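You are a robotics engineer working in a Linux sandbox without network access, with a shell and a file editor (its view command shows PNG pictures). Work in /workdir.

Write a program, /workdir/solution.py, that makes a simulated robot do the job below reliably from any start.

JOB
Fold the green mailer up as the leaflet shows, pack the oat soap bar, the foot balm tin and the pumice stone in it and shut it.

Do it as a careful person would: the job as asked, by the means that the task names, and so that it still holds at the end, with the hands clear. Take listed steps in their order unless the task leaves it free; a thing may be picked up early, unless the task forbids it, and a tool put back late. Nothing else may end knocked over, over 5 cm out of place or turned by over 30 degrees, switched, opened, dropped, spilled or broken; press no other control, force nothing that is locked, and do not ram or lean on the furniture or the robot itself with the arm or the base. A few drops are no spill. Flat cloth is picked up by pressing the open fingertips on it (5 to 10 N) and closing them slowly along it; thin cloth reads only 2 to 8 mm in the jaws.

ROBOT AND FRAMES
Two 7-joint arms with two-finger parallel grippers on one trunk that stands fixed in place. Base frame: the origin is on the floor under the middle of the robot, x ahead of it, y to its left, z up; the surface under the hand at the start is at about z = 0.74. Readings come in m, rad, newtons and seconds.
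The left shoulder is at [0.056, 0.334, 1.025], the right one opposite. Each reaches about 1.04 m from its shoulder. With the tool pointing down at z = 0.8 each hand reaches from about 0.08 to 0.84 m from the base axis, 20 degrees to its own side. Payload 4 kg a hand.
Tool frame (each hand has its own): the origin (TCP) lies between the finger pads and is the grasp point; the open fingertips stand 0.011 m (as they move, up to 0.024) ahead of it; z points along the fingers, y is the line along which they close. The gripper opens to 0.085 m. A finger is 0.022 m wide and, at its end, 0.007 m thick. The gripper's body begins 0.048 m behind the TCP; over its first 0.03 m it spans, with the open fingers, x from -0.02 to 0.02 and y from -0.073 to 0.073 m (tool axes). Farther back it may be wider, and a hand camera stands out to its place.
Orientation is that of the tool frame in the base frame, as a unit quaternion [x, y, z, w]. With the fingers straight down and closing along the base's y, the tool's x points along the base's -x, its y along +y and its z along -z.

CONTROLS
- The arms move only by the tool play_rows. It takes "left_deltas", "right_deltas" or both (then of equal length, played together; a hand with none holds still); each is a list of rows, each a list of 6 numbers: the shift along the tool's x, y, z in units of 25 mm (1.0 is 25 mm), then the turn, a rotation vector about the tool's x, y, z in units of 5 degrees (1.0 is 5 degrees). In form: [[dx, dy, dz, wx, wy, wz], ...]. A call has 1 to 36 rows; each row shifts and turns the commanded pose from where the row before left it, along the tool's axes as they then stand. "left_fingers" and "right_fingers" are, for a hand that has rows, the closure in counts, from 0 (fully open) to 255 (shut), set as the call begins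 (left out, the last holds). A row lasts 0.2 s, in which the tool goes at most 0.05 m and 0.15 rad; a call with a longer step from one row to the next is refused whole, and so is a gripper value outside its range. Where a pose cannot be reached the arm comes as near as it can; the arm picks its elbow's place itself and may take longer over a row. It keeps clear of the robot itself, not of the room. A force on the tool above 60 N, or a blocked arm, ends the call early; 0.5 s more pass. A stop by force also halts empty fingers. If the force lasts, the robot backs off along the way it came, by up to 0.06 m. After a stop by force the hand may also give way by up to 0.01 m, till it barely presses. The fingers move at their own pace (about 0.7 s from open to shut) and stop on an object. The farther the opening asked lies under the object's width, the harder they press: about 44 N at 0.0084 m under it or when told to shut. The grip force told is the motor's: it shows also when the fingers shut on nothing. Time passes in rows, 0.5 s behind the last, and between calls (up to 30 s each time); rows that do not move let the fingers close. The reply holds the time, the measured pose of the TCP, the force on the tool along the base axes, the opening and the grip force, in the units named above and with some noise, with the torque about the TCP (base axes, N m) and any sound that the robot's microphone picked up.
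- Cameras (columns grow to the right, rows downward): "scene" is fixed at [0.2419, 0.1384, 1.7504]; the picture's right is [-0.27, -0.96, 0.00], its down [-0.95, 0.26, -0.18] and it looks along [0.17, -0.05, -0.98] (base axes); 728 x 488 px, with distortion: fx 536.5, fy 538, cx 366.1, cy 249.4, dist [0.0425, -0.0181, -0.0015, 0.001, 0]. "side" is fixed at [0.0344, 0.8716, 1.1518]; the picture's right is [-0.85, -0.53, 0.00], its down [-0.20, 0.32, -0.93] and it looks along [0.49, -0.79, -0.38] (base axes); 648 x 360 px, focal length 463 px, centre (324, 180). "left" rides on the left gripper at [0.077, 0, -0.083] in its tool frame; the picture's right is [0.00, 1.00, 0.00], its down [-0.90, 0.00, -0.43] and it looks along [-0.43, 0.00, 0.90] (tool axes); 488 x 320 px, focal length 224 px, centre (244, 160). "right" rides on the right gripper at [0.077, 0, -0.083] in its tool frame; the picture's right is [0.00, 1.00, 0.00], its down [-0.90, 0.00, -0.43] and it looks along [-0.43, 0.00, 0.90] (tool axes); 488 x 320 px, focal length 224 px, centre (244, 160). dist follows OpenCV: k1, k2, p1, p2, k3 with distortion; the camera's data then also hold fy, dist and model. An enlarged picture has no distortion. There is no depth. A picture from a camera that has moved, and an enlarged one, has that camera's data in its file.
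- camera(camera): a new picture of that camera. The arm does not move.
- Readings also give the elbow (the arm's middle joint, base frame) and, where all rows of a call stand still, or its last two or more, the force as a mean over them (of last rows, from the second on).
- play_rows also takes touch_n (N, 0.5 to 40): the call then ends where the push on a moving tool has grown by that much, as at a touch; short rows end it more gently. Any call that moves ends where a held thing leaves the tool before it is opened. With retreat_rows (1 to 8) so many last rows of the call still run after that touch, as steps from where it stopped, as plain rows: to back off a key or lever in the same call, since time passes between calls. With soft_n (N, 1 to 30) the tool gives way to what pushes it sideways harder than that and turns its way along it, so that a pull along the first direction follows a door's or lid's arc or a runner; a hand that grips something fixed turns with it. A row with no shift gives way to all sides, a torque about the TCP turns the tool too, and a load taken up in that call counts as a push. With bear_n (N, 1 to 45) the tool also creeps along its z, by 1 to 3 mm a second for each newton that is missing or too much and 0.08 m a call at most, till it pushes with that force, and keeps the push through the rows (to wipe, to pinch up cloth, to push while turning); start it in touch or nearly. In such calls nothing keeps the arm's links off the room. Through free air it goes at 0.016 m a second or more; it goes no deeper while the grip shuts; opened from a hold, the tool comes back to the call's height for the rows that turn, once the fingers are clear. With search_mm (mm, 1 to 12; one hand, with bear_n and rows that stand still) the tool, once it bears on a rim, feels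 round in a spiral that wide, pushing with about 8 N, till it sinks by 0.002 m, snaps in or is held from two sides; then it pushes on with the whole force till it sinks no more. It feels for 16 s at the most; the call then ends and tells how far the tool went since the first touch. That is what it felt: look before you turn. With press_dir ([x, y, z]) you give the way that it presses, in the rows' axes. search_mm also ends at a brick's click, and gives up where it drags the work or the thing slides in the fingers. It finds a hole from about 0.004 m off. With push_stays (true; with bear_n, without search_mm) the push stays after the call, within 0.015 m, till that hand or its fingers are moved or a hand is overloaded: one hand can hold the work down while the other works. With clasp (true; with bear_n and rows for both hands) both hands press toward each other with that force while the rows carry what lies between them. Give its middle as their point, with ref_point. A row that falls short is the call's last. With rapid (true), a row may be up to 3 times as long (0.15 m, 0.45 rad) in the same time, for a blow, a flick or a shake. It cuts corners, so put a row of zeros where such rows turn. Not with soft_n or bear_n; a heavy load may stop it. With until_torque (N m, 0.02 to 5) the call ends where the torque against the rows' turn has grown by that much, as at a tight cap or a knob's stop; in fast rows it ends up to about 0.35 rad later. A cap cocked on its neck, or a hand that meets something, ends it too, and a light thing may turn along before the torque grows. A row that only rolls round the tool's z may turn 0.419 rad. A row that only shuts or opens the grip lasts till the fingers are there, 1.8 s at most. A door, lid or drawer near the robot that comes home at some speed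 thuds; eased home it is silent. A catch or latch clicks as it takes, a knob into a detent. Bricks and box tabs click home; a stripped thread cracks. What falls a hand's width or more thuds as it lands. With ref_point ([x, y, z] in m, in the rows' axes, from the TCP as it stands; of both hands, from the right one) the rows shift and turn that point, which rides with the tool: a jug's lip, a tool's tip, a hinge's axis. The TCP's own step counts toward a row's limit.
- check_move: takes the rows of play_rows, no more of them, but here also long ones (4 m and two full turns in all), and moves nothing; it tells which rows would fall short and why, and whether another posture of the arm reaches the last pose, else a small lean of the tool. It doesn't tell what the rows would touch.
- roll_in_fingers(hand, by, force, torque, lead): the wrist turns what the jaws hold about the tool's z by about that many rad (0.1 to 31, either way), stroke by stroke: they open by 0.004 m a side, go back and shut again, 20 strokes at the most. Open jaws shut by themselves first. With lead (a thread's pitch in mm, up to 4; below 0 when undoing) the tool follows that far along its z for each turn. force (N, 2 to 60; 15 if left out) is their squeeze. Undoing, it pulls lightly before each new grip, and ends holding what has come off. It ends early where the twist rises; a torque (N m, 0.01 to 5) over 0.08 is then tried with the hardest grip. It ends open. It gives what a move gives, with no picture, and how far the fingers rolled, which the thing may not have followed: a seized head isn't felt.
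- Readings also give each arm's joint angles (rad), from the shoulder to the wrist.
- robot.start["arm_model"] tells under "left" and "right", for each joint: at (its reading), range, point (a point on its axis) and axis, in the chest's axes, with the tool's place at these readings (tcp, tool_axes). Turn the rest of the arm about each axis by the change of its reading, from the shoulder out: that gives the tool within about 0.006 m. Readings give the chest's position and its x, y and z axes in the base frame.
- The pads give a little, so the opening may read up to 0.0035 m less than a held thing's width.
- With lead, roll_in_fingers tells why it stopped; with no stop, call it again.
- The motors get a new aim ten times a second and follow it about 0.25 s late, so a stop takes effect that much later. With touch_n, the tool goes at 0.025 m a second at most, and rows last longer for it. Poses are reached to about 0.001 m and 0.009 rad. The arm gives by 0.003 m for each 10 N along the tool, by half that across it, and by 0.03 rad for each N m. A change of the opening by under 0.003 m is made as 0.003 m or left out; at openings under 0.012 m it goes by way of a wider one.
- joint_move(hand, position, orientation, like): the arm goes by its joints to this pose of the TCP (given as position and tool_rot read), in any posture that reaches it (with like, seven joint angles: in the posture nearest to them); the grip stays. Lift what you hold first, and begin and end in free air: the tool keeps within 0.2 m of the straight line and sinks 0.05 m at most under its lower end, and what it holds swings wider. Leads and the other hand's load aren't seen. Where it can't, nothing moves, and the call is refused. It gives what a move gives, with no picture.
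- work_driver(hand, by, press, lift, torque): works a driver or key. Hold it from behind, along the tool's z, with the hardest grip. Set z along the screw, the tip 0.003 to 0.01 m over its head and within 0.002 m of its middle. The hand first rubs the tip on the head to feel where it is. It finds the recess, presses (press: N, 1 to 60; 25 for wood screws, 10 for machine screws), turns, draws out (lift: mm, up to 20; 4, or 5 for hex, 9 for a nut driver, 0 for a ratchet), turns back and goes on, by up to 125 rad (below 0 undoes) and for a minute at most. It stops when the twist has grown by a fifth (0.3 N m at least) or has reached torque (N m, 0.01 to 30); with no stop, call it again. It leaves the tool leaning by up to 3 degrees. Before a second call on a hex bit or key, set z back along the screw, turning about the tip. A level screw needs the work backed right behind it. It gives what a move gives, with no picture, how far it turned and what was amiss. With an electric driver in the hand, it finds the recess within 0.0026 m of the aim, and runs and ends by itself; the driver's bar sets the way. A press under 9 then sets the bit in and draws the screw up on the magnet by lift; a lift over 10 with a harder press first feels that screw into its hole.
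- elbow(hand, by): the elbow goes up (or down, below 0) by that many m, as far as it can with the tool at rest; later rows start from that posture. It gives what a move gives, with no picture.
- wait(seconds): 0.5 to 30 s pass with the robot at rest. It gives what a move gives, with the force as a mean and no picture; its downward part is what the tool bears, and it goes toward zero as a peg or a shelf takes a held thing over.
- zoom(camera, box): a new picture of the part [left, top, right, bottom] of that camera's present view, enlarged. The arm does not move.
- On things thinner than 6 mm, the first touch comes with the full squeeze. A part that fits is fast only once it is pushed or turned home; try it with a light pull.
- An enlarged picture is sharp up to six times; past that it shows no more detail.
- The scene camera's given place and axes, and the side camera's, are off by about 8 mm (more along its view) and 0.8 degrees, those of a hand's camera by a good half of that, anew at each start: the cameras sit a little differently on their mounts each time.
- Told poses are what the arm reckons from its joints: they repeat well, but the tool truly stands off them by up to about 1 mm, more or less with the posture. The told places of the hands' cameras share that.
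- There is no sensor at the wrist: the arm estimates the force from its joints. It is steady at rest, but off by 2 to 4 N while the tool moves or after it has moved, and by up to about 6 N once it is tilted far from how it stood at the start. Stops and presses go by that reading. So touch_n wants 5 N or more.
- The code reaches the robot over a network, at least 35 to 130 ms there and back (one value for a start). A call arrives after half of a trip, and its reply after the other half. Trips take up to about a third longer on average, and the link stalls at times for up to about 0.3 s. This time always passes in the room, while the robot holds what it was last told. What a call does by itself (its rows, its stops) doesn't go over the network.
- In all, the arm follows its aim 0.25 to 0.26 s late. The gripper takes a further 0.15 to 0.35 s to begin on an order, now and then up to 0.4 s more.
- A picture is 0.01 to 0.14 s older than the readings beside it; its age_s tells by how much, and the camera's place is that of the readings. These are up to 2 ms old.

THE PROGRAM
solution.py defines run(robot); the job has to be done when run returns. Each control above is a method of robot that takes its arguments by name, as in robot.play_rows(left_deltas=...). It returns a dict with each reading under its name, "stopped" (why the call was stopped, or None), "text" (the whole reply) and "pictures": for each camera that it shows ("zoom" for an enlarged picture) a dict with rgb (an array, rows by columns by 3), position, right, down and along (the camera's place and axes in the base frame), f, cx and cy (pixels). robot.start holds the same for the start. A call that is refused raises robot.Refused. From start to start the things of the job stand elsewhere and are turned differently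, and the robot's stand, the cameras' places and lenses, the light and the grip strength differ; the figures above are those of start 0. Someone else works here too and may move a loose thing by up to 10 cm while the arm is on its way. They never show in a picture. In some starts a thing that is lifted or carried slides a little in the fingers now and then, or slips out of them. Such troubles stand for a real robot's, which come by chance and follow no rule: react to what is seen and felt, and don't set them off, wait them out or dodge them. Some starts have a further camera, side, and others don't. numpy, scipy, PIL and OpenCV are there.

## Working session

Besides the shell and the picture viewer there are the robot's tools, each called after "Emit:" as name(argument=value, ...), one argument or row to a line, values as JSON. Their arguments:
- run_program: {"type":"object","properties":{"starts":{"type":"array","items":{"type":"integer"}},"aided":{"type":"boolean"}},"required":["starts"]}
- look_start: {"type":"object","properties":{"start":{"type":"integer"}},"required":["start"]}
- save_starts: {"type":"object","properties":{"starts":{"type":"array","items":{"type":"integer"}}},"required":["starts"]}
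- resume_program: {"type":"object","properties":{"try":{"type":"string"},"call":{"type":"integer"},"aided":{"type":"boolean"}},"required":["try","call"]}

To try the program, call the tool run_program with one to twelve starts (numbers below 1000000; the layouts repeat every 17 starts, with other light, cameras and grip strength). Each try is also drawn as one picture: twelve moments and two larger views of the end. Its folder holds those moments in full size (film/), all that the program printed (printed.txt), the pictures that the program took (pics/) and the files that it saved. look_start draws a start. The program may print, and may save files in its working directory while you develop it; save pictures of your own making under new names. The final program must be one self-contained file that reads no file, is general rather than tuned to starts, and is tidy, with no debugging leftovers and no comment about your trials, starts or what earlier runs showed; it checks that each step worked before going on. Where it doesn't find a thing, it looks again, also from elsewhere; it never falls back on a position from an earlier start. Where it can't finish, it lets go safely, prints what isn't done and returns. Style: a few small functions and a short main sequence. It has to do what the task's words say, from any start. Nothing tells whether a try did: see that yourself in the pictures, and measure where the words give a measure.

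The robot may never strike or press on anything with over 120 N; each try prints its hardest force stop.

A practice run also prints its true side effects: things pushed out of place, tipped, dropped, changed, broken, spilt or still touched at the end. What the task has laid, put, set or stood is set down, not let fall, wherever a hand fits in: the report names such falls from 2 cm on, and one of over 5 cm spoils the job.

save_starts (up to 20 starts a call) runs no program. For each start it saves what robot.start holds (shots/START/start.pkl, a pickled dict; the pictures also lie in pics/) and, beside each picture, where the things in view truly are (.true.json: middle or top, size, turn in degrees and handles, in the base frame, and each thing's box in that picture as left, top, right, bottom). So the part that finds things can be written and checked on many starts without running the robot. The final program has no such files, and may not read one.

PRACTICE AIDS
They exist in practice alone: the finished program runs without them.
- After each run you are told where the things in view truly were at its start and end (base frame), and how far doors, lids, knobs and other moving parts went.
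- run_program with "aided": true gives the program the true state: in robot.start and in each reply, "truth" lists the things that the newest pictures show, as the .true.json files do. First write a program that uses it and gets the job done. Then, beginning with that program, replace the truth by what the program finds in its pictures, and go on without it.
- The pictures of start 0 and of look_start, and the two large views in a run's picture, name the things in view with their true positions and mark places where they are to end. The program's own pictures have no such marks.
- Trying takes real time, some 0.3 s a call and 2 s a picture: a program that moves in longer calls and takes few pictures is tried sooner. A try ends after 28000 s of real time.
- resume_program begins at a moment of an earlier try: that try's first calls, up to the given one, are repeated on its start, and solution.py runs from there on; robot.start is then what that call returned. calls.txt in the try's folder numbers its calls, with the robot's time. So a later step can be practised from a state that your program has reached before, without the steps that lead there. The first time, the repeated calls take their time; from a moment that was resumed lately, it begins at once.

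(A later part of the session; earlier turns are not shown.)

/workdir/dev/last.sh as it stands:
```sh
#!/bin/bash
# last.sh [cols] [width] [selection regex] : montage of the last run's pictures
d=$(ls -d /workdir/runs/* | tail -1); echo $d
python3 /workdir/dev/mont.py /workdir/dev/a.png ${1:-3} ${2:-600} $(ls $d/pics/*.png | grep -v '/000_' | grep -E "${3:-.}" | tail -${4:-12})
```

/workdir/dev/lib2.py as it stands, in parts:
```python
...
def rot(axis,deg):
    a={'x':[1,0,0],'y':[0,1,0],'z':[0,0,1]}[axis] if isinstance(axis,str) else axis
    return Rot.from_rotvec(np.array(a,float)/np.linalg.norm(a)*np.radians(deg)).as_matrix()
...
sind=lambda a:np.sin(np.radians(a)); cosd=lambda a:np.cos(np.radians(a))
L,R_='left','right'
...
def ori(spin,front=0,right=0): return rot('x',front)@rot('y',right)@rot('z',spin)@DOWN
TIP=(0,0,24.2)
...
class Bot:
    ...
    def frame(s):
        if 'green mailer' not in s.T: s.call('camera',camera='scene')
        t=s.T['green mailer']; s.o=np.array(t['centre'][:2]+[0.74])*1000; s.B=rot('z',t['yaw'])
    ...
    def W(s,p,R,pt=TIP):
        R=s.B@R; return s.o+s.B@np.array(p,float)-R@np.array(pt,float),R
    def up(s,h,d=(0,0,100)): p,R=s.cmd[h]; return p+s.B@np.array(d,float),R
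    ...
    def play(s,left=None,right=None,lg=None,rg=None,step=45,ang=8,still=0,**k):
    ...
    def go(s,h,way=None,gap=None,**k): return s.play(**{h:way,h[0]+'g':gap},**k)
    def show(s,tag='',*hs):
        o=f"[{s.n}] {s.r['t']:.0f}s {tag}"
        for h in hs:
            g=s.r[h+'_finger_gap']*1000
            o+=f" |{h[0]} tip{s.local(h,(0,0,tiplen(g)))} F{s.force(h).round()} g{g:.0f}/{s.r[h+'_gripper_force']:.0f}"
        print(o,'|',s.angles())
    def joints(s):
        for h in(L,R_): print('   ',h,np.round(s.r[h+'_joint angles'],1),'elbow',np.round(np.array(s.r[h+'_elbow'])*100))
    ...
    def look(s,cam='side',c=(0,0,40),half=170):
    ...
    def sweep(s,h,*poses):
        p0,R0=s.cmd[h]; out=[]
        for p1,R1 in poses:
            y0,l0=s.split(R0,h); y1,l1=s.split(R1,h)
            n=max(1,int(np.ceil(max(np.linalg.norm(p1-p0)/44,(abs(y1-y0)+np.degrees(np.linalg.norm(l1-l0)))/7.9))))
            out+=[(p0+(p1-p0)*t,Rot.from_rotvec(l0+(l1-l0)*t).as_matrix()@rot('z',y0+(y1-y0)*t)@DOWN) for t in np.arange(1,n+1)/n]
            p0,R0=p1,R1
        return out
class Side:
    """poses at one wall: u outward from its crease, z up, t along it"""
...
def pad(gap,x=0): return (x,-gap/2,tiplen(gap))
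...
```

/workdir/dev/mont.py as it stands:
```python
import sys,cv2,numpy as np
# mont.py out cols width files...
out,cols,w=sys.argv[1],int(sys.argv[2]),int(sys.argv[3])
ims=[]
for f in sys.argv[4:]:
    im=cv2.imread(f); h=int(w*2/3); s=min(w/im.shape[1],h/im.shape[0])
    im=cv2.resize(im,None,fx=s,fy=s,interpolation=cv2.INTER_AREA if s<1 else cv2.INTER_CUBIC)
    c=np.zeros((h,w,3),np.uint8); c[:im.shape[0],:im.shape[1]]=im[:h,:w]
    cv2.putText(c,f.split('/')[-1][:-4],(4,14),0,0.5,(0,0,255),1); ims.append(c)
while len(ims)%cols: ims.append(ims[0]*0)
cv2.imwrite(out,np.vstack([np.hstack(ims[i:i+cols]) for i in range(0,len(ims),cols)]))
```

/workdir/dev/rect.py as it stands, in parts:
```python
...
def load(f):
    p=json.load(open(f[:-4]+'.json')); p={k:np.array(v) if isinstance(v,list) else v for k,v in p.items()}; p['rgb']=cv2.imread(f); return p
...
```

View /workdir/dev/a.png

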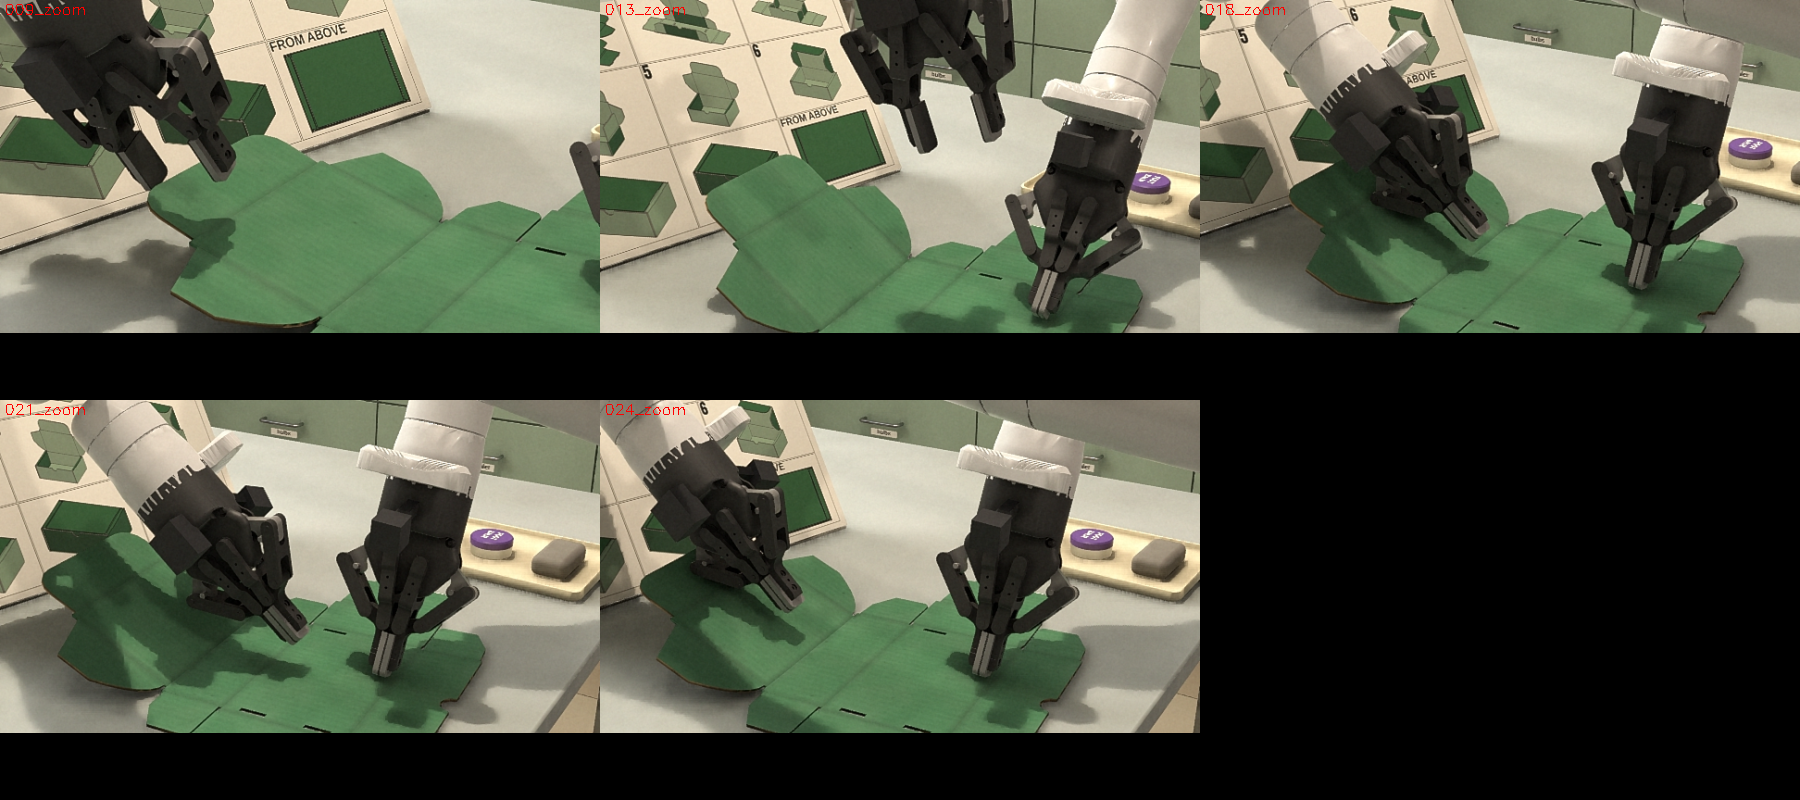

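```bash
cd /workdir; cat > dev/s1.py <<'E'
def square_up(b,trials):
    b.frame()
    def P(s,z,t=0):
        B=rot('z',y0+t*(y1-y0)); R=rot('z',-90)@ori(90+30*-s,0,8*s)
        return o0+t*(np.array([400,220,740])-o0)+B@[125*s,0,z]-R@TIP,R
    first=True
    for y1,z,v in trials:
        o0=b.o.copy(); y0=b.T['green mailer']['yaw']
        if first: b.play(left=b.sweep(L,P(-1,100),P(-1,12)),right=b.sweep(R_,P(1,100),P(1,12)),lg=0,rg=0); first=False
        else: b.play(left=[b.up(L,(0,0,14)),P(-1,10)],right=[b.up(R_,(0,0,14)),P(1,10)])
        b.play(left=[P(-1,z)],right=[P(1,z)],step=7)
        n=int(max(abs(y0-y1)/v,np.linalg.norm(o0[:2]-(400,220))/12))+1
        b.play(left=[P(-1,z,t) for t in np.arange(1,n+1)/n],right=[P(1,z,t) for t in np.arange(1,n+1)/n])
        b.frame(); b.show(f'turned {y0} to {y1} z{z} v{v}',L,R_)
def back_lift(b):
    S=Side(b,L,180,54,1,25); G=50; C=pad(G,9)
    H=ori(0,33,20)
    b.play(left=b.sweep(L,b.up(L,(0,0,40)),S(224,80,4,C),S(224,10,4,C)),right=b.sweep(R_,b.up(R_,(0,0,40)),b.W((20,-42,40),H),b.W((20,-42,12),H)),lg=G)
    b.play(left=[S(224,-1.5,4,C,0,-2)],right=[b.W((20,-42,-3),H)],step=5); b.show('down',L,R_)
    def E(a,pre,*k): return S((214.5-pre)*cosd(a),(214.5-pre)*sind(a)-1,k[0],C,*k[1:])
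    b.go(L,[E(0,3,4,0,-2),E(0,3,4,0,-2),E(2,3,4,0,-2),E(4,3,4,8,-2),E(7,3,4,22,-2),E(12,3,15,22,0),E(18,3,25,22,2)],step=6,ang=5); b.show('rolled',L)
    b.go(L,[E(a,3,25,22,2) for a in (24,30,36,42)],step=25); b.show('42',L); b.look(c=(0,170,100),half=200)
    b.go(L,[E(48,6,28,22,2),E(54,14,30,15,0),E(60,22,30,8,0),E(68,25,25,0,0)],step=25); b.show('68',L)
    b.go(L,[E(a,25,25-(a-68)*.3,0,0) for a in range(76,101,8)],step=30); b.show('100',L,R_)
    b.go(L,[E(a,25,25-(a-68)*.3,0,0) for a in range(108,133,8)],step=30); b.show('132',L,R_); b.look(c=(0,0,100),half=250); b.joints()
    b.go(L,[E(a,25,25-(a-68)*.3,0,0) for a in range(124,80,-6)],step=30); b.show('82',L)
    b.go(L,[E(a,25,25-(a-68)*.3,0,0) for a in range(76,63,-6)]+[E(64,-30,25,0,0)],step=20); b.show('off',L); b.look(c=(0,50,100),half=250)
E
cat > dev/e.py <<'E'
def run(robot):
    b=Bot(robot); square_up(b,[(-100,-5,4),(-70,1,4),(-100,-2,10),(-90,-5,2)]); back_lift(b)
E
cat dev/lib2.py dev/s1.py dev/e.py > solution.py
```

```text
(no output)
```

Emit:
run_program(
  starts=[0],
  aided=true,
)

```text
start 0: the program ran to its end; ended at 41 s after 24 calls; force stops 0; side effects: gift mailer is still touched; picture: runs/017_start0/film.png
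truly, at the start (base frame, m): green mailer middle [0.405, 0.232, 0.741], turned -72.0 degrees; oat soap bar middle [0.469, -0.124, 0.755], turned 89.0 degrees; green mailer inside top [0.409, 0.233, 0.743], turned -72.0 degrees; foot balm tin middle [0.391, -0.122, 0.754], turned 89.0 degrees; pumice stone middle [0.313, -0.12, 0.755], turned 89.0 degrees; green mailer left lid wing middle [0.533, 0.376, 0.741], turned to 0.0 degrees (shut 90.0, open 0.0); green mailer left back ear middle [0.45, 0.361, 0.741], turned to 0.0 degrees (shut 90.0, open 0.0); green mailer lid middle [0.562, 0.282, 0.741], turned to -0.0 degrees (shut 90.0, open 0.0); gift tray middle [0.391, -0.122, 0.746], turned 89.0 degrees; green mailer back wall middle [0.485, 0.258, 0.741], turned to -0.0 degrees (shut 90.0, open 0.0); green mailer tuck flap middle [0.636, 0.306, 0.741], turned to -0.0 degrees (shut 90.0, open 0.0); green mailer left outer wall middle [0.37, 0.344, 0.741], turned to -0.0 degrees (shut 90.0, open 0.0); green mailer left wall top middle [0.36, 0.375, 0.741], turned to 0.0 degrees (shut 90.0, open 0.0); green mailer right inner wall middle [0.461, 0.059, 0.741], turned to 0.0 degrees (shut 90.0, open 0.0); green mailer left inner wall middle [0.35, 0.405, 0.741], turned to 0.0 degrees (shut 90.0, open 0.0); green mailer right lid wing middle [0.592, 0.189, 0.741], turned to 0.0 degrees (shut 90.0, open 0.0)
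truly, at the end (base frame, m): green mailer middle [0.403, 0.222, 0.741], turned -92.0 degrees; oat soap bar middle [0.469, -0.124, 0.755], turned 89.0 degrees; green mailer inside top [0.407, 0.222, 0.743], turned -92.0 degrees; foot balm tin middle [0.391, -0.122, 0.754], turned 89.0 degrees; pumice stone middle [0.313, -0.12, 0.755], turned 89.0 degrees; green mailer front wall middle [0.32, 0.224, 0.742], turned to 0.0 degrees (shut 90.0, open 0.0); green mailer right front ear middle [0.318, 0.115, 0.742], turned to 0.0 degrees (shut 90.0, open 0.0); green mailer right outer wall middle [0.399, 0.104, 0.742], turned to 0.0 degrees (shut 90.0, open 0.0); green mailer right wall top middle [0.399, 0.072, 0.742], turned to 0.2 degrees (shut 90.0, open 0.0); green mailer back wall middle [0.486, 0.22, 0.741], turned to -0.0 degrees (shut 90.0, open 0.0); green mailer left front ear middle [0.324, 0.333, 0.742], turned to 0.0 degrees (shut 90.0, open 0.0); green mailer left outer wall middle [0.406, 0.339, 0.742], turned to 0.0 degrees (shut 90.0, open 0.0); green mailer right back ear middle [0.481, 0.111, 0.742], turned to 0.0 degrees (shut 90.0, open 0.0); green mailer right inner wall middle [0.398, 0.04, 0.742], turned to -0.0 degrees (shut 90.0, open 0.0); green mailer left wall top middle [0.407, 0.372, 0.742], turned to 0.3 degrees (shut 90.0, open 0.0); green mailer left back ear middle [0.487, 0.328, 0.742], turned to 0.0 degrees (shut 90.0, open 0.0)
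truly, parts that move: green mailer left lid wing turns from 90 (shut) to 0 (open) degrees: 0 at the start, 0 to 0 on the way, 0 at the end; green mailer left back ear turns from 90 (shut) to 0 (open) degrees: 0 at the start, 0 to 0 on the way, 0 at the end; green mailer lid turns from 90 (shut) to 0 (open) degrees: -0 at the start, -0 to 0.3 on the way, 0.3 at the end; green mailer back wall turns from 90 (shut) to 0 (open) degrees: -0 at the start, -0 to -0 on the way, -0 at the end; green mailer tuck flap turns from 90 (shut) to 0 (open) degrees: -0 at the start, -0 to -0 on the way, 0 at the end; green mailer left outer wall turns from 90 (shut) to 0 (open) degrees: -0 at the start, -0 to -0 on the way, 0 at the end; green mailer left wall top turns from 90 (shut) to 0 (open) degrees: 0 at the start, 0 to 0.3 on the way, 0.3 at the end; green mailer right inner wall turns from 90 (shut) to 0 (open) degrees: 0 at the start, 0 to 0 on the way, -0 at the end
[3] 6s turned -72.0 to -100 z-5 v4 |l tip[-120.6    7.5    2.7] F[ -5. -10.  21.] g0/35 |r tip[126.8 -18.9   2.7] F[ 1.  6. 11.] g0/34 | ![0. 0. 1.] -92
[6] 10s turned -92.0 to -70 z1 v4 |l tip[-126.1  -15.4    2.9] F[-2.  4.  4.] g0/35 |r tip[120.5  16.8   3. ] F[ 1. -2.  6.] g0/34 | ![0. 0. 1.] -78
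[9] 13s turned -78.0 to -100 z-2 v10 |l tip[-123.    10.     2.7] F[-3. -4. 14.] g0/34 |r tip[123.7 -17.8   3. ] F[1. 3. 8.] g0/34 | ![0. 0. 2.] -92
[12] 17s turned -92.0 to -90 z-5 v2 |l tip[-125.1   -0.9    2.6] F[-5. 10. 16.] g0/34 |r tip[124.6   0.4   2.7] F[ 4. -2. 15.] g0/34 | ![0. 0. 2.] -92
[14] 23s down |l tip[-34.6 253.6   1.6] F[-2.  0.  1.] g50/0 |r tip[ 18.3 -41.5   6.2] F[ 4. -2. 15.] g0/35 | ![ 0. -2.  1.] -92
[15] 28s rolled |l tip[-32.4 230.   70.8] F[-1.  1. -1.] g50/0 | ![-1. -2.  1.] -92
[16] 29s 42 |l tip[-32.4 186.2 147.9] F[-1.  0. -2.] g50/0 | ![-1. -2.  1.] -92
[18] 31s 68 |l tip[-33.9 102.  185.2] F[-3.  1. -3.] g50/0 | ![-1. -2.  1.] -92
[19] 33s 100 |l tip[-33.3  -3.8 191.8] F[-1.  0. -1.] g50/0 |r tip[ 17.9 -41.4   6.2] F[ 4. -2. 16.] g0/35 | ![-1. -2.  1.] -92
[20] 35s 132 |l tip[-33.4 -97.3 142.4] F[-1.  1. -1.] g50/0 |r tip[ 17.8 -41.4   6.2] F[ 4. -2. 16.] g0/36 | ![-1. -2.  1.] -92
    left [-0.5  0.3 -0.9  2.2  0.3  0.9  1. ] elbow [ 16.  39. 143.]
    right [ 1.2  0.9 -0.2  1.9  1.9  0.6 -1.3] elbow [ 19.  -3. 129.]
[22] 38s 82 |l tip[-33.5  56.4 195.5] F[-1. -2. -1.] g50/0 | ![-1. -2.  1.] -92
[23] 41s off |l tip[-34.3 138.3 229.9] F[-2. -0. -2.] g50/0 | ![-1. -2.  1.] -92
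```

```bash
cd /workdir; dev/last.sh 3 600 zoom
```

```text
/workdir/runs/017_start0
```

View /workdir/dev/a.png

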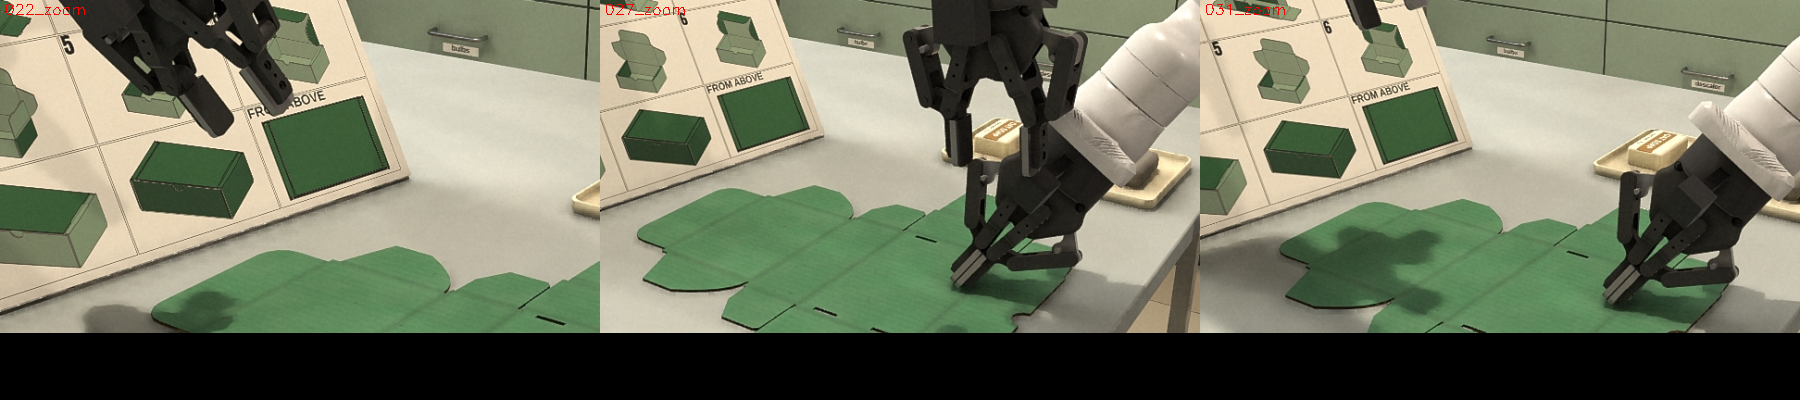

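```bash
cd /workdir; python3 - <<'E'
s=open('dev/s1.py').read()
s=s.replace("b.show('down',L,R_)\n","b.show('down',L,R_)\ndef back_raise(b):\n    b.frame(); S=Side(b,L,180,54,1,25); G=50; C=pad(G,9)\n")
s=s.replace("E(0,3,4,0,-2),E(0,3,4,0,-2),E(2,3,4,0,-2),E(4,3,4,8,-2),E(7,3,4,22,-2),E(12,3,15,22,0),E(18,3,25,22,2)","E(0,5,4,0,-2),E(0,5,4,0,-2),E(2,5,4,0,-2),E(4,5,4,10,-2),E(7,5,4,24,-2),E(11,3,16,24,0),E(16,1,27,24,2)")
s=s.replace("E(a,3,25,22,2) for a in (24,30,36,42)","E(a,1+(a-24)/9,27,24,2) for a in (24,30,36,42)")
open('dev/s1.py','w').write(s)
E
cat > dev/e.py <<'E'
def run(robot):
    b=Bot(robot); back_raise(b)
E
cat dev/lib2.py dev/s1.py dev/e.py > solution.py; sed -n 13,15p runs/017_start0/calls.txt
```

```text
13 22.1 s play_rows
14 23.3 s play_rows
15 28.0 s play_rows
```

Emit:
resume_program(
  try="runs/017_start0",
  call=14,
  aided=true,
)

```text
start 0: the program ran to its end; ended at 40 s after 11 calls; force stops 0; side effects: gift mailer is still touched; picture: runs/018_start0/film.png
truly, at the start (base frame, m): green mailer middle [0.405, 0.232, 0.741], turned -72.0 degrees; oat soap bar middle [0.469, -0.124, 0.755], turned 89.0 degrees; green mailer inside top [0.409, 0.233, 0.743], turned -72.0 degrees; foot balm tin middle [0.391, -0.122, 0.754], turned 89.0 degrees; pumice stone middle [0.313, -0.12, 0.755], turned 89.0 degrees; green mailer left lid wing middle [0.533, 0.376, 0.741], turned to 0.0 degrees (shut 90.0, open 0.0); green mailer left back ear middle [0.45, 0.361, 0.741], turned to 0.0 degrees (shut 90.0, open 0.0); green mailer lid middle [0.562, 0.282, 0.741], turned to -0.0 degrees (shut 90.0, open 0.0); gift tray middle [0.391, -0.122, 0.746], turned 89.0 degrees; green mailer back wall middle [0.485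, 0.258, 0.741], turned to -0.0 degrees (shut 90.0, open 0.0); green mailer tuck flap middle [0.636, 0.306, 0.741], turned to -0.0 degrees (shut 90.0, open 0.0); green mailer left outer wall middle [0.37, 0.344, 0.741], turned to -0.0 degrees (shut 90.0, open 0.0); green mailer left wall top middle [0.36, 0.375, 0.741], turned to 0.0 degrees (shut 90.0, open 0.0); green mailer right inner wall middle [0.461, 0.059, 0.741], turned to 0.0 degrees (shut 90.0, open 0.0); green mailer left inner wall middle [0.35, 0.405, 0.741], turned to 0.0 degrees (shut 90.0, open 0.0); green mailer right lid wing middle [0.592, 0.189, 0.741], turned to 0.0 degrees (shut 90.0, open 0.0)
truly, at the end (base frame, m): green mailer middle [0.4, 0.223, 0.741], turned -91.0 degrees; oat soap bar middle [0.469, -0.124, 0.755], turned 89.0 degrees; green mailer inside top [0.404, 0.222, 0.743], turned -91.0 degrees; foot balm tin middle [0.391, -0.122, 0.754], turned 89.0 degrees; pumice stone middle [0.313, -0.12, 0.755], turned 89.0 degrees; green mailer front wall middle [0.318, 0.224, 0.742], turned to 0.5 degrees (shut 90.0, open 0.0); green mailer tuck flap middle [0.548, 0.22, 0.904], turned to 1.5 degrees (shut 90.0, open 0.0); green mailer right front ear middle [0.317, 0.116, 0.742], turned to 0.0 degrees (shut 90.0, open 0.0); green mailer right outer wall middle [0.398, 0.105, 0.742], turned to 0.0 degrees (shut 90.0, open 0.0); green mailer back wall middle [0.471, 0.221, 0.766], turned to 55.9 degrees (shut 90.0, open 0.0); green mailer right wall top middle [0.397, 0.073, 0.742], turned to 0.2 degrees (shut 90.0, open 0.0); green mailer left front ear middle [0.321, 0.333, 0.742], turned to 0.0 degrees (shut 90.0, open 0.0); green mailer right back ear middle [0.468, 0.113, 0.764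], turned to 0.0 degrees (shut 90.0, open 0.0); green mailer left outer wall middle [0.403, 0.34, 0.742], turned to 0.0 degrees (shut 90.0, open 0.0); green mailer lid middle [0.512, 0.22, 0.836], turned to 5.8 degrees (shut 90.0, open 0.0); green mailer right inner wall middle [0.397, 0.041, 0.742], turned to -0.0 degrees (shut 90.0, open 0.0)
truly, parts that move: green mailer left lid wing turns from 90 (shut) to 0 (open) degrees: 0 at the start, 0 to 0 on the way, 0 at the end; green mailer left back ear turns from 90 (shut) to 0 (open) degrees: 0 at the start, 0 to 0 on the way, 0 at the end; green mailer lid turns from 90 (shut) to 0 (open) degrees: -0 at the start, -0 to 18 on the way, 5.8 at the end; green mailer back wall turns from 90 (shut) to 0 (open) degrees: -0 at the start, -0 to 119.4 on the way, 55.9 at the end; green mailer tuck flap turns from 90 (shut) to 0 (open) degrees: -0 at the start, -0 to 9.4 on the way, 1.5 at the end; green mailer left outer wall turns from 90 (shut) to 0 (open) degrees: -0 at the start, -0 to -0 on the way, 0 at the end; green mailer left wall top turns from 90 (shut) to 0 (open) degrees: 0 at the start, 0 to 0.3 on the way, 0.3 at the end; green mailer right inner wall turns from 90 (shut) to 0 (open) degrees: 0 at the start, 0 to 0 on the way, -0 at the end
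[1] 28s rolled |l tip[-32.6 235.3  64.1] F[-0.  2. -1.] g50/1 | ![-1. -3.  1.] -91 bW=9 lid=8 tuck=2
[2] 29s 42 |l tip[-33.2 186.6 146.3] F[-1.  2. -2.] g50/1 | ![-1. -3.  2.] -91 bW=26 lid=18 tuck=5
[5] 32s 68 |l tip[-34.3 102.6 184. ] F[-3.  1. -2.] g50/0 | ![-1. -3.  2.] -91 bW=54 lid=17 tuck=4
[6] 33s 100 |l tip[-34.9  -2.9 191.4] F[-1.  2. -0.] g50/1 |r tip[ 17.6 -40.8   6.2] F[ 3. -2. 16.] g0/36 | ![-1. -3.  1.] -91 bW=89 lid=15 tuck=3
[7] 35s 132 |l tip[-35.  -95.6 142.6] F[-0.  7.  0.] g50/2 |r tip[ 17.5 -40.8   6.2] F[ 4. -3. 15.] g0/36 | ![-1. -3.  2.] -91 bW=119 lid=15 tuck=9
    left [-0.5  0.3 -0.9  2.2  0.3  0.9  1.1] elbow [ 16.  39. 143.]
    right [ 1.2  0.9 -0.2  1.9  1.9  0.6 -1.4] elbow [ 19.  -3. 129.]
[9] 37s 82 |l tip[-34.3  57.3 194.5] F[ 1.  0. -1.] g50/0 | ![-2. -3.  1.] -91 bW=76 lid=8 tuck=2
[10] 40s off |l tip[-34.9 138.9 228.9] F[-1. -0. -4.] g50/0 | ![-2. -3.  1.] -91 bW=56 lid=6 tuck=2
```

```bash
cd /workdir; dev/last.sh 3 600 zoom
```

```text
/workdir/runs/018_start0
```

View /workdir/dev/a.png

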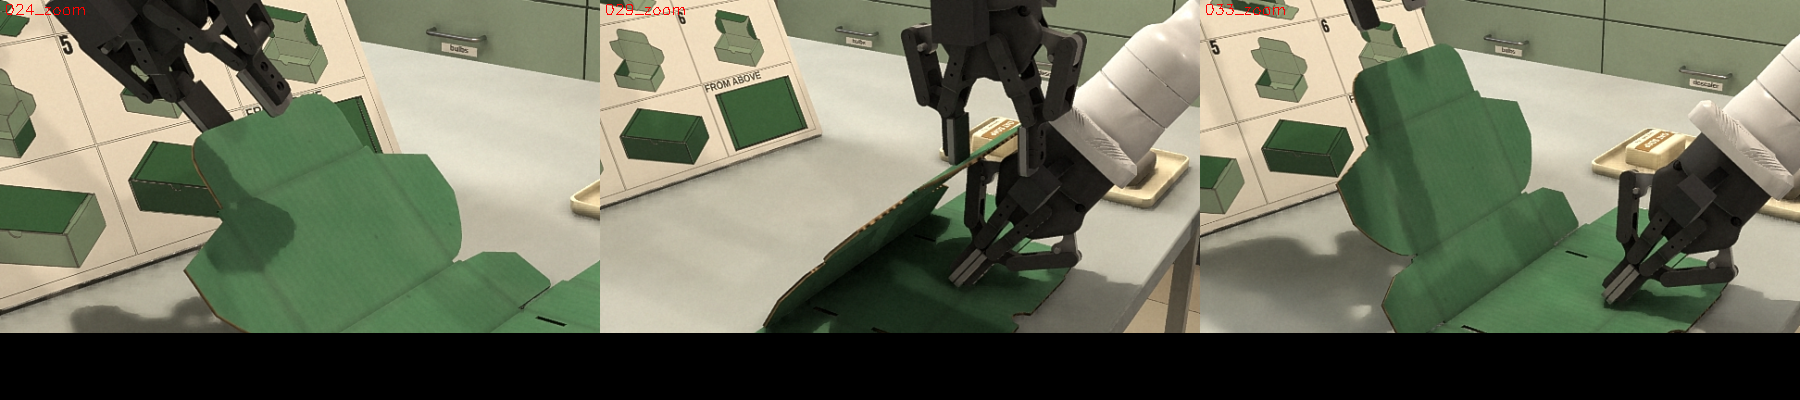

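```bash
cd /workdir; cat > dev/model.py <<'E'
"""offline geometry: gripper point model, blank kinematics, clearance, drawing"""
import numpy as np, cv2
from scipy.spatial import cKDTree
from scipy.spatial.transform import Rotation as Rot
def rot(axis,deg):
    a={'x':[1,0,0],'y':[0,1,0],'z':[0,0,1]}[axis] if isinstance(axis,str) else axis
    return Rot.from_rotvec(np.array(a,float)/np.linalg.norm(a)*np.radians(deg)).as_matrix()
def tiplen(gap): return 11+np.sqrt(57.5**2-(37-(85-gap)/2)**2)-44
def boxpts(x,y,z,d=3):
    ax=[np.linspace(a,b,max(2,int(abs(b-a)/d)+2)) for a,b in(x,y,z)]
    G=np.stack(np.meshgrid(*ax,indexing='ij'),-1); m=np.ones(G.shape[:3],bool); m[1:-1,1:-1,1:-1]=False
    return G[m]
def bar(a,b,r,w):
    a,b=np.array(a,float),np.array(b,float); l=np.linalg.norm(b-a); e=(b-a)/l
    P=boxpts((-w,w),(-r,r),(-r*.7,l+r*.7)); return np.c_[P[:,0],a+np.outer(P[:,2],e)+np.outer(P[:,1],[e[1],-e[0]])]
def cyl(r,z0,z1):
    a=np.linspace(0,2*np.pi,48); return np.array([(r*np.cos(t),r*np.sin(t),z) for z in np.arange(z0,z1,5) for t in a])
_c={}
def gripper(g):
    g=round(g)
    if g in _c: return _c[g]
    t=tiplen(g); h=g/2; J1=np.array([h+7.3,t-43.5]); J2=J1+[17.9,-3.5]
    q=np.arctan2(37,44)-np.arcsin((37-(85-g)/2)/57.5); J3=np.array([30.6+31.5*np.cos(q)+3.8*np.sin(q),-83+31.5*np.sin(q)-3.8*np.cos(q)])
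    half={'pad':boxpts((-11,11),(h,h+6.6),(t-37.5,t),1.5),'fing':boxpts((-7.5,7.5),(h+6.6,h+12.5),(t-42,t-4.5),2),
      'link':np.vstack([bar(J1,J2,6,13),bar(J1,(12.7,-77),6,18)]),'knuck':np.vstack([bar(J2,J3,5.5,13),bar(J3,(30.6,-83),6,10)])}
    P={k+s:v*[1,m,1] for k,v in half.items() for s,m in(('+',1),('-',-1))}
    P['base']=np.vstack([boxpts((-20,20),(-35,35),(-63,-85),4),boxpts((-30,30),(-42,42),(-85,-110),4),cyl(38,-145,-105)])
    P['wrist']=cyl(44,-330,-145); P['cam']=boxpts((66,100),(-14,14),(-76,-114),4); P['module']=boxpts((35,78),(-45,45),(-145,-168),4)
    P['cube']=boxpts((-35,-62),(-21,21),(-85,-135),4); _c[g]=P; return P
def rc(cx,cy,r,a0,a1): return [(cx+r*np.cos(a),cy+r*np.sin(a)) for a in np.radians(np.linspace(a0,a1,5))]
def rect(x0,x1,y0,y1): return [(x0,y0),(x1,y0),(x1,y1),(x0,y1)]
PAN={'base':(None,None,None,rect(-88.3,88.3,-54.1,54.1)),
 'fW':('base',(0,-54.1),(-1,0,0),rect(-85,85,-112,-54.1)),'bW':('base',(0,54.1),(1,0,0),rect(-85,85,54.1,112)),
 'lid':('bW',(0,112),(1,0,0),rect(-77.2,77.2,112,216.8)),
 'tuck':('lid',(0,216.8),(1,0,0),[(-72.3,216.8),(72.3,216.8)]+rc(50.3,246.5,22,0,90)+rc(-50.3,246.5,22,90,180))}
for n,s in(('R',1),('L',-1)):
    M=lambda P,t=1:[(s*x,t*y) for x,y in P]; ax=(0,-s,0)
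    ear=[(85,57),(131,57),(134.5,61),(134.5,94),(110,108.5),(85,110)]
    PAN[n+'fE']=('fW',(85*s,0),ax,M(ear,-1)); PAN[n+'bE']=('bW',(85*s,0),ax,M(ear))
    PAN[n+'oW']=('base',(88.3*s,0),ax,M(rect(88.3,146.2,-55.3,55.3))); PAN[n+'Wt']=(n+'oW',(146.2*s,0),ax,M(rect(146.2,153,-51.3,51.3)))
    PAN[n+'iW']=(n+'Wt',(153*s,0),ax,M([(153,-51),(208.5,-48.3),(208.5,48.3),(153,51)]))
    PAN[n+'lidwing']=('lid',(77.2*s,0),ax,M([(77.2,114),(86,116),(97,122),(110,136),(125.5,158),(125.5,192.5),(77.2,210)]))
def frames(A):
    F={'base':(np.eye(3),np.zeros(3))}
    for n,(p,c,ax,_) in PAN.items():
        if p: R0,t0=F[p]; R=rot(ax,A.get(n,0)); c=np.r_[c,1.5]; F[n]=(R0@R,t0+R0@(c-R@c))
    return F
def polys(A): return {n:np.c_[PAN[n][3],np.full(len(PAN[n][3]),1.5)]@R.T+t for n,(R,t) in frames(A).items()}
def pdist(P,n,F):
    R,t=F[n]; Q=(P-t)@R; poly=np.array(PAN[n][3],float); q=Q[:,:2]; d=np.full(len(q),1e9); sg=[]
    for a,b in zip(poly,np.roll(poly,-1,0)):
        e=b-a; u=np.clip((q-a)@e/max(e@e,1e-9),0,1); d=np.minimum(d,np.linalg.norm(q-a-u[:,None]*e,axis=1)); sg.append(e[0]*(q-a)[:,1]-e[1]*(q-a)[:,0])
    sg=np.array(sg); d[(sg>=0).all(0)|(sg<=0).all(0)]=0
    return np.hypot(d,Q[:,2]-1.5)-1.5
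def place(p,R,g): return {k:v@R.T+p for k,v in gripper(g).items()}
def clear(hands,A,lim=6):
    """hands: {name:(p,R,gap)} in the box frame"""
    F=frames(A); out=[]; H={h:place(*v) for h,v in hands.items()}
    for h,G in H.items():
        for k,P in G.items():
            if P[:,2].min()<lim and not k.startswith('pad'): out.append(f'{h}.{k}/table {P[:,2].min():.0f}')
            for n in PAN:
                d=pdist(P,n,F).min()
                if d<lim and not(n=='base' and k[:3] in('pad','fin')): out.append(f'{h}.{k}/{n} {d:.0f}')
    if len(H)==2:
        (a,Ga),(b,Gb)=H.items(); T=cKDTree(np.vstack(list(Gb.values()))); nm=np.concatenate([[k]*len(v) for k,v in Gb.items()])
        best=min((d.min(),k,nm[i[d.argmin()]]) for k,P in Ga.items() for d,i in [T.query(P)])
        if best[0]<25: out.append(f'** {a}.{best[1]}/{b}.{best[2]} {best[0]:.0f}')
    return out
def draw(hands,A,view,sz=400,sc=1.0,c=(0,0,90)):
    V={'front':np.array([[1,0,0],[0,0,1],[0,-1,0.]]),'side':np.array([[0,1,0],[0,0,1],[1,0,0.]]),'top':np.eye(3),'iso':rot('x',-55)@rot('z',-30)}[view]
    im=np.full((sz,sz,3),255,np.uint8); pr=lambda P:((np.asarray(P)-c)@V.T*[sc,-sc,1]+[sz/2,sz/2,0])
    for (h,v),col in zip(hands.items(),((200,120,60),(60,90,220))):
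        Q=pr(np.vstack(list(place(*v).values()))).astype(int); m=(Q[:,:2]>=0).all(1)&(Q[:,:2]<sz).all(1); im[Q[m,1],Q[m,0]]=col
    for P in polys(A).values(): cv2.polylines(im,[pr(P)[:,:2].astype(np.int32)],True,(0,130,0),1,cv2.LINE_AA)
    return im
E
python3 - <<'E'
import sys,json,glob,pickle; sys.path.insert(0,'dev')
from model import *
ims=[]
def proj(P,c):
    d=P/1000-np.array(c['position']); z=d@np.array(c['along']); return np.c_[c['cx']+c['f']*(d@np.array(c['right']))/z,c['cy']+c['f']*(d@np.array(c['down']))/z]
DOWN=np.diag([-1.,1,-1])
for f,o,yaw,tip,R in (('runs/018_start0/pics/033_zoom',(403,222,740),-92,(17.5,-40.8,6.2),rot('x',33)@rot('y',20)@DOWN),('runs/016_start0/pics/021_zoom',(405,224,740),-84,(16.7,-44.2,5.8),rot('x',5)@rot('y',20)@DOWN)):
    c=json.load(open(f+'.json')); im=cv2.imread(f+'.png'); im=cv2.resize(im,None,fx=2,fy=2); B=rot('z',yaw)
    hs=[(np.array(tip)-R@[0,0,24.2],R)]
    if '016' in f: R2=rot('x',-48)@rot('z',180)@DOWN; hs.append((np.array([.1,23.9,32.6])-R2@[0,0,24.2],R2))
    for p,R in hs:
      for k,P in place(p,R,0).items():
        q=proj(P@B.T+o,c)*2; cv2.polylines(im,[cv2.convexHull(q.astype(np.int32))],True,(0,255,255),1)
    ims.append(im)
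print(c.keys(),im.shape)
cv2.imwrite('dev/a.png',np.vstack(ims))
E
```

```text
dict_keys(['position', 'right', 'down', 'along', 'f', 'cx', 'cy', 'age_s']) (720, 1296, 3)
```

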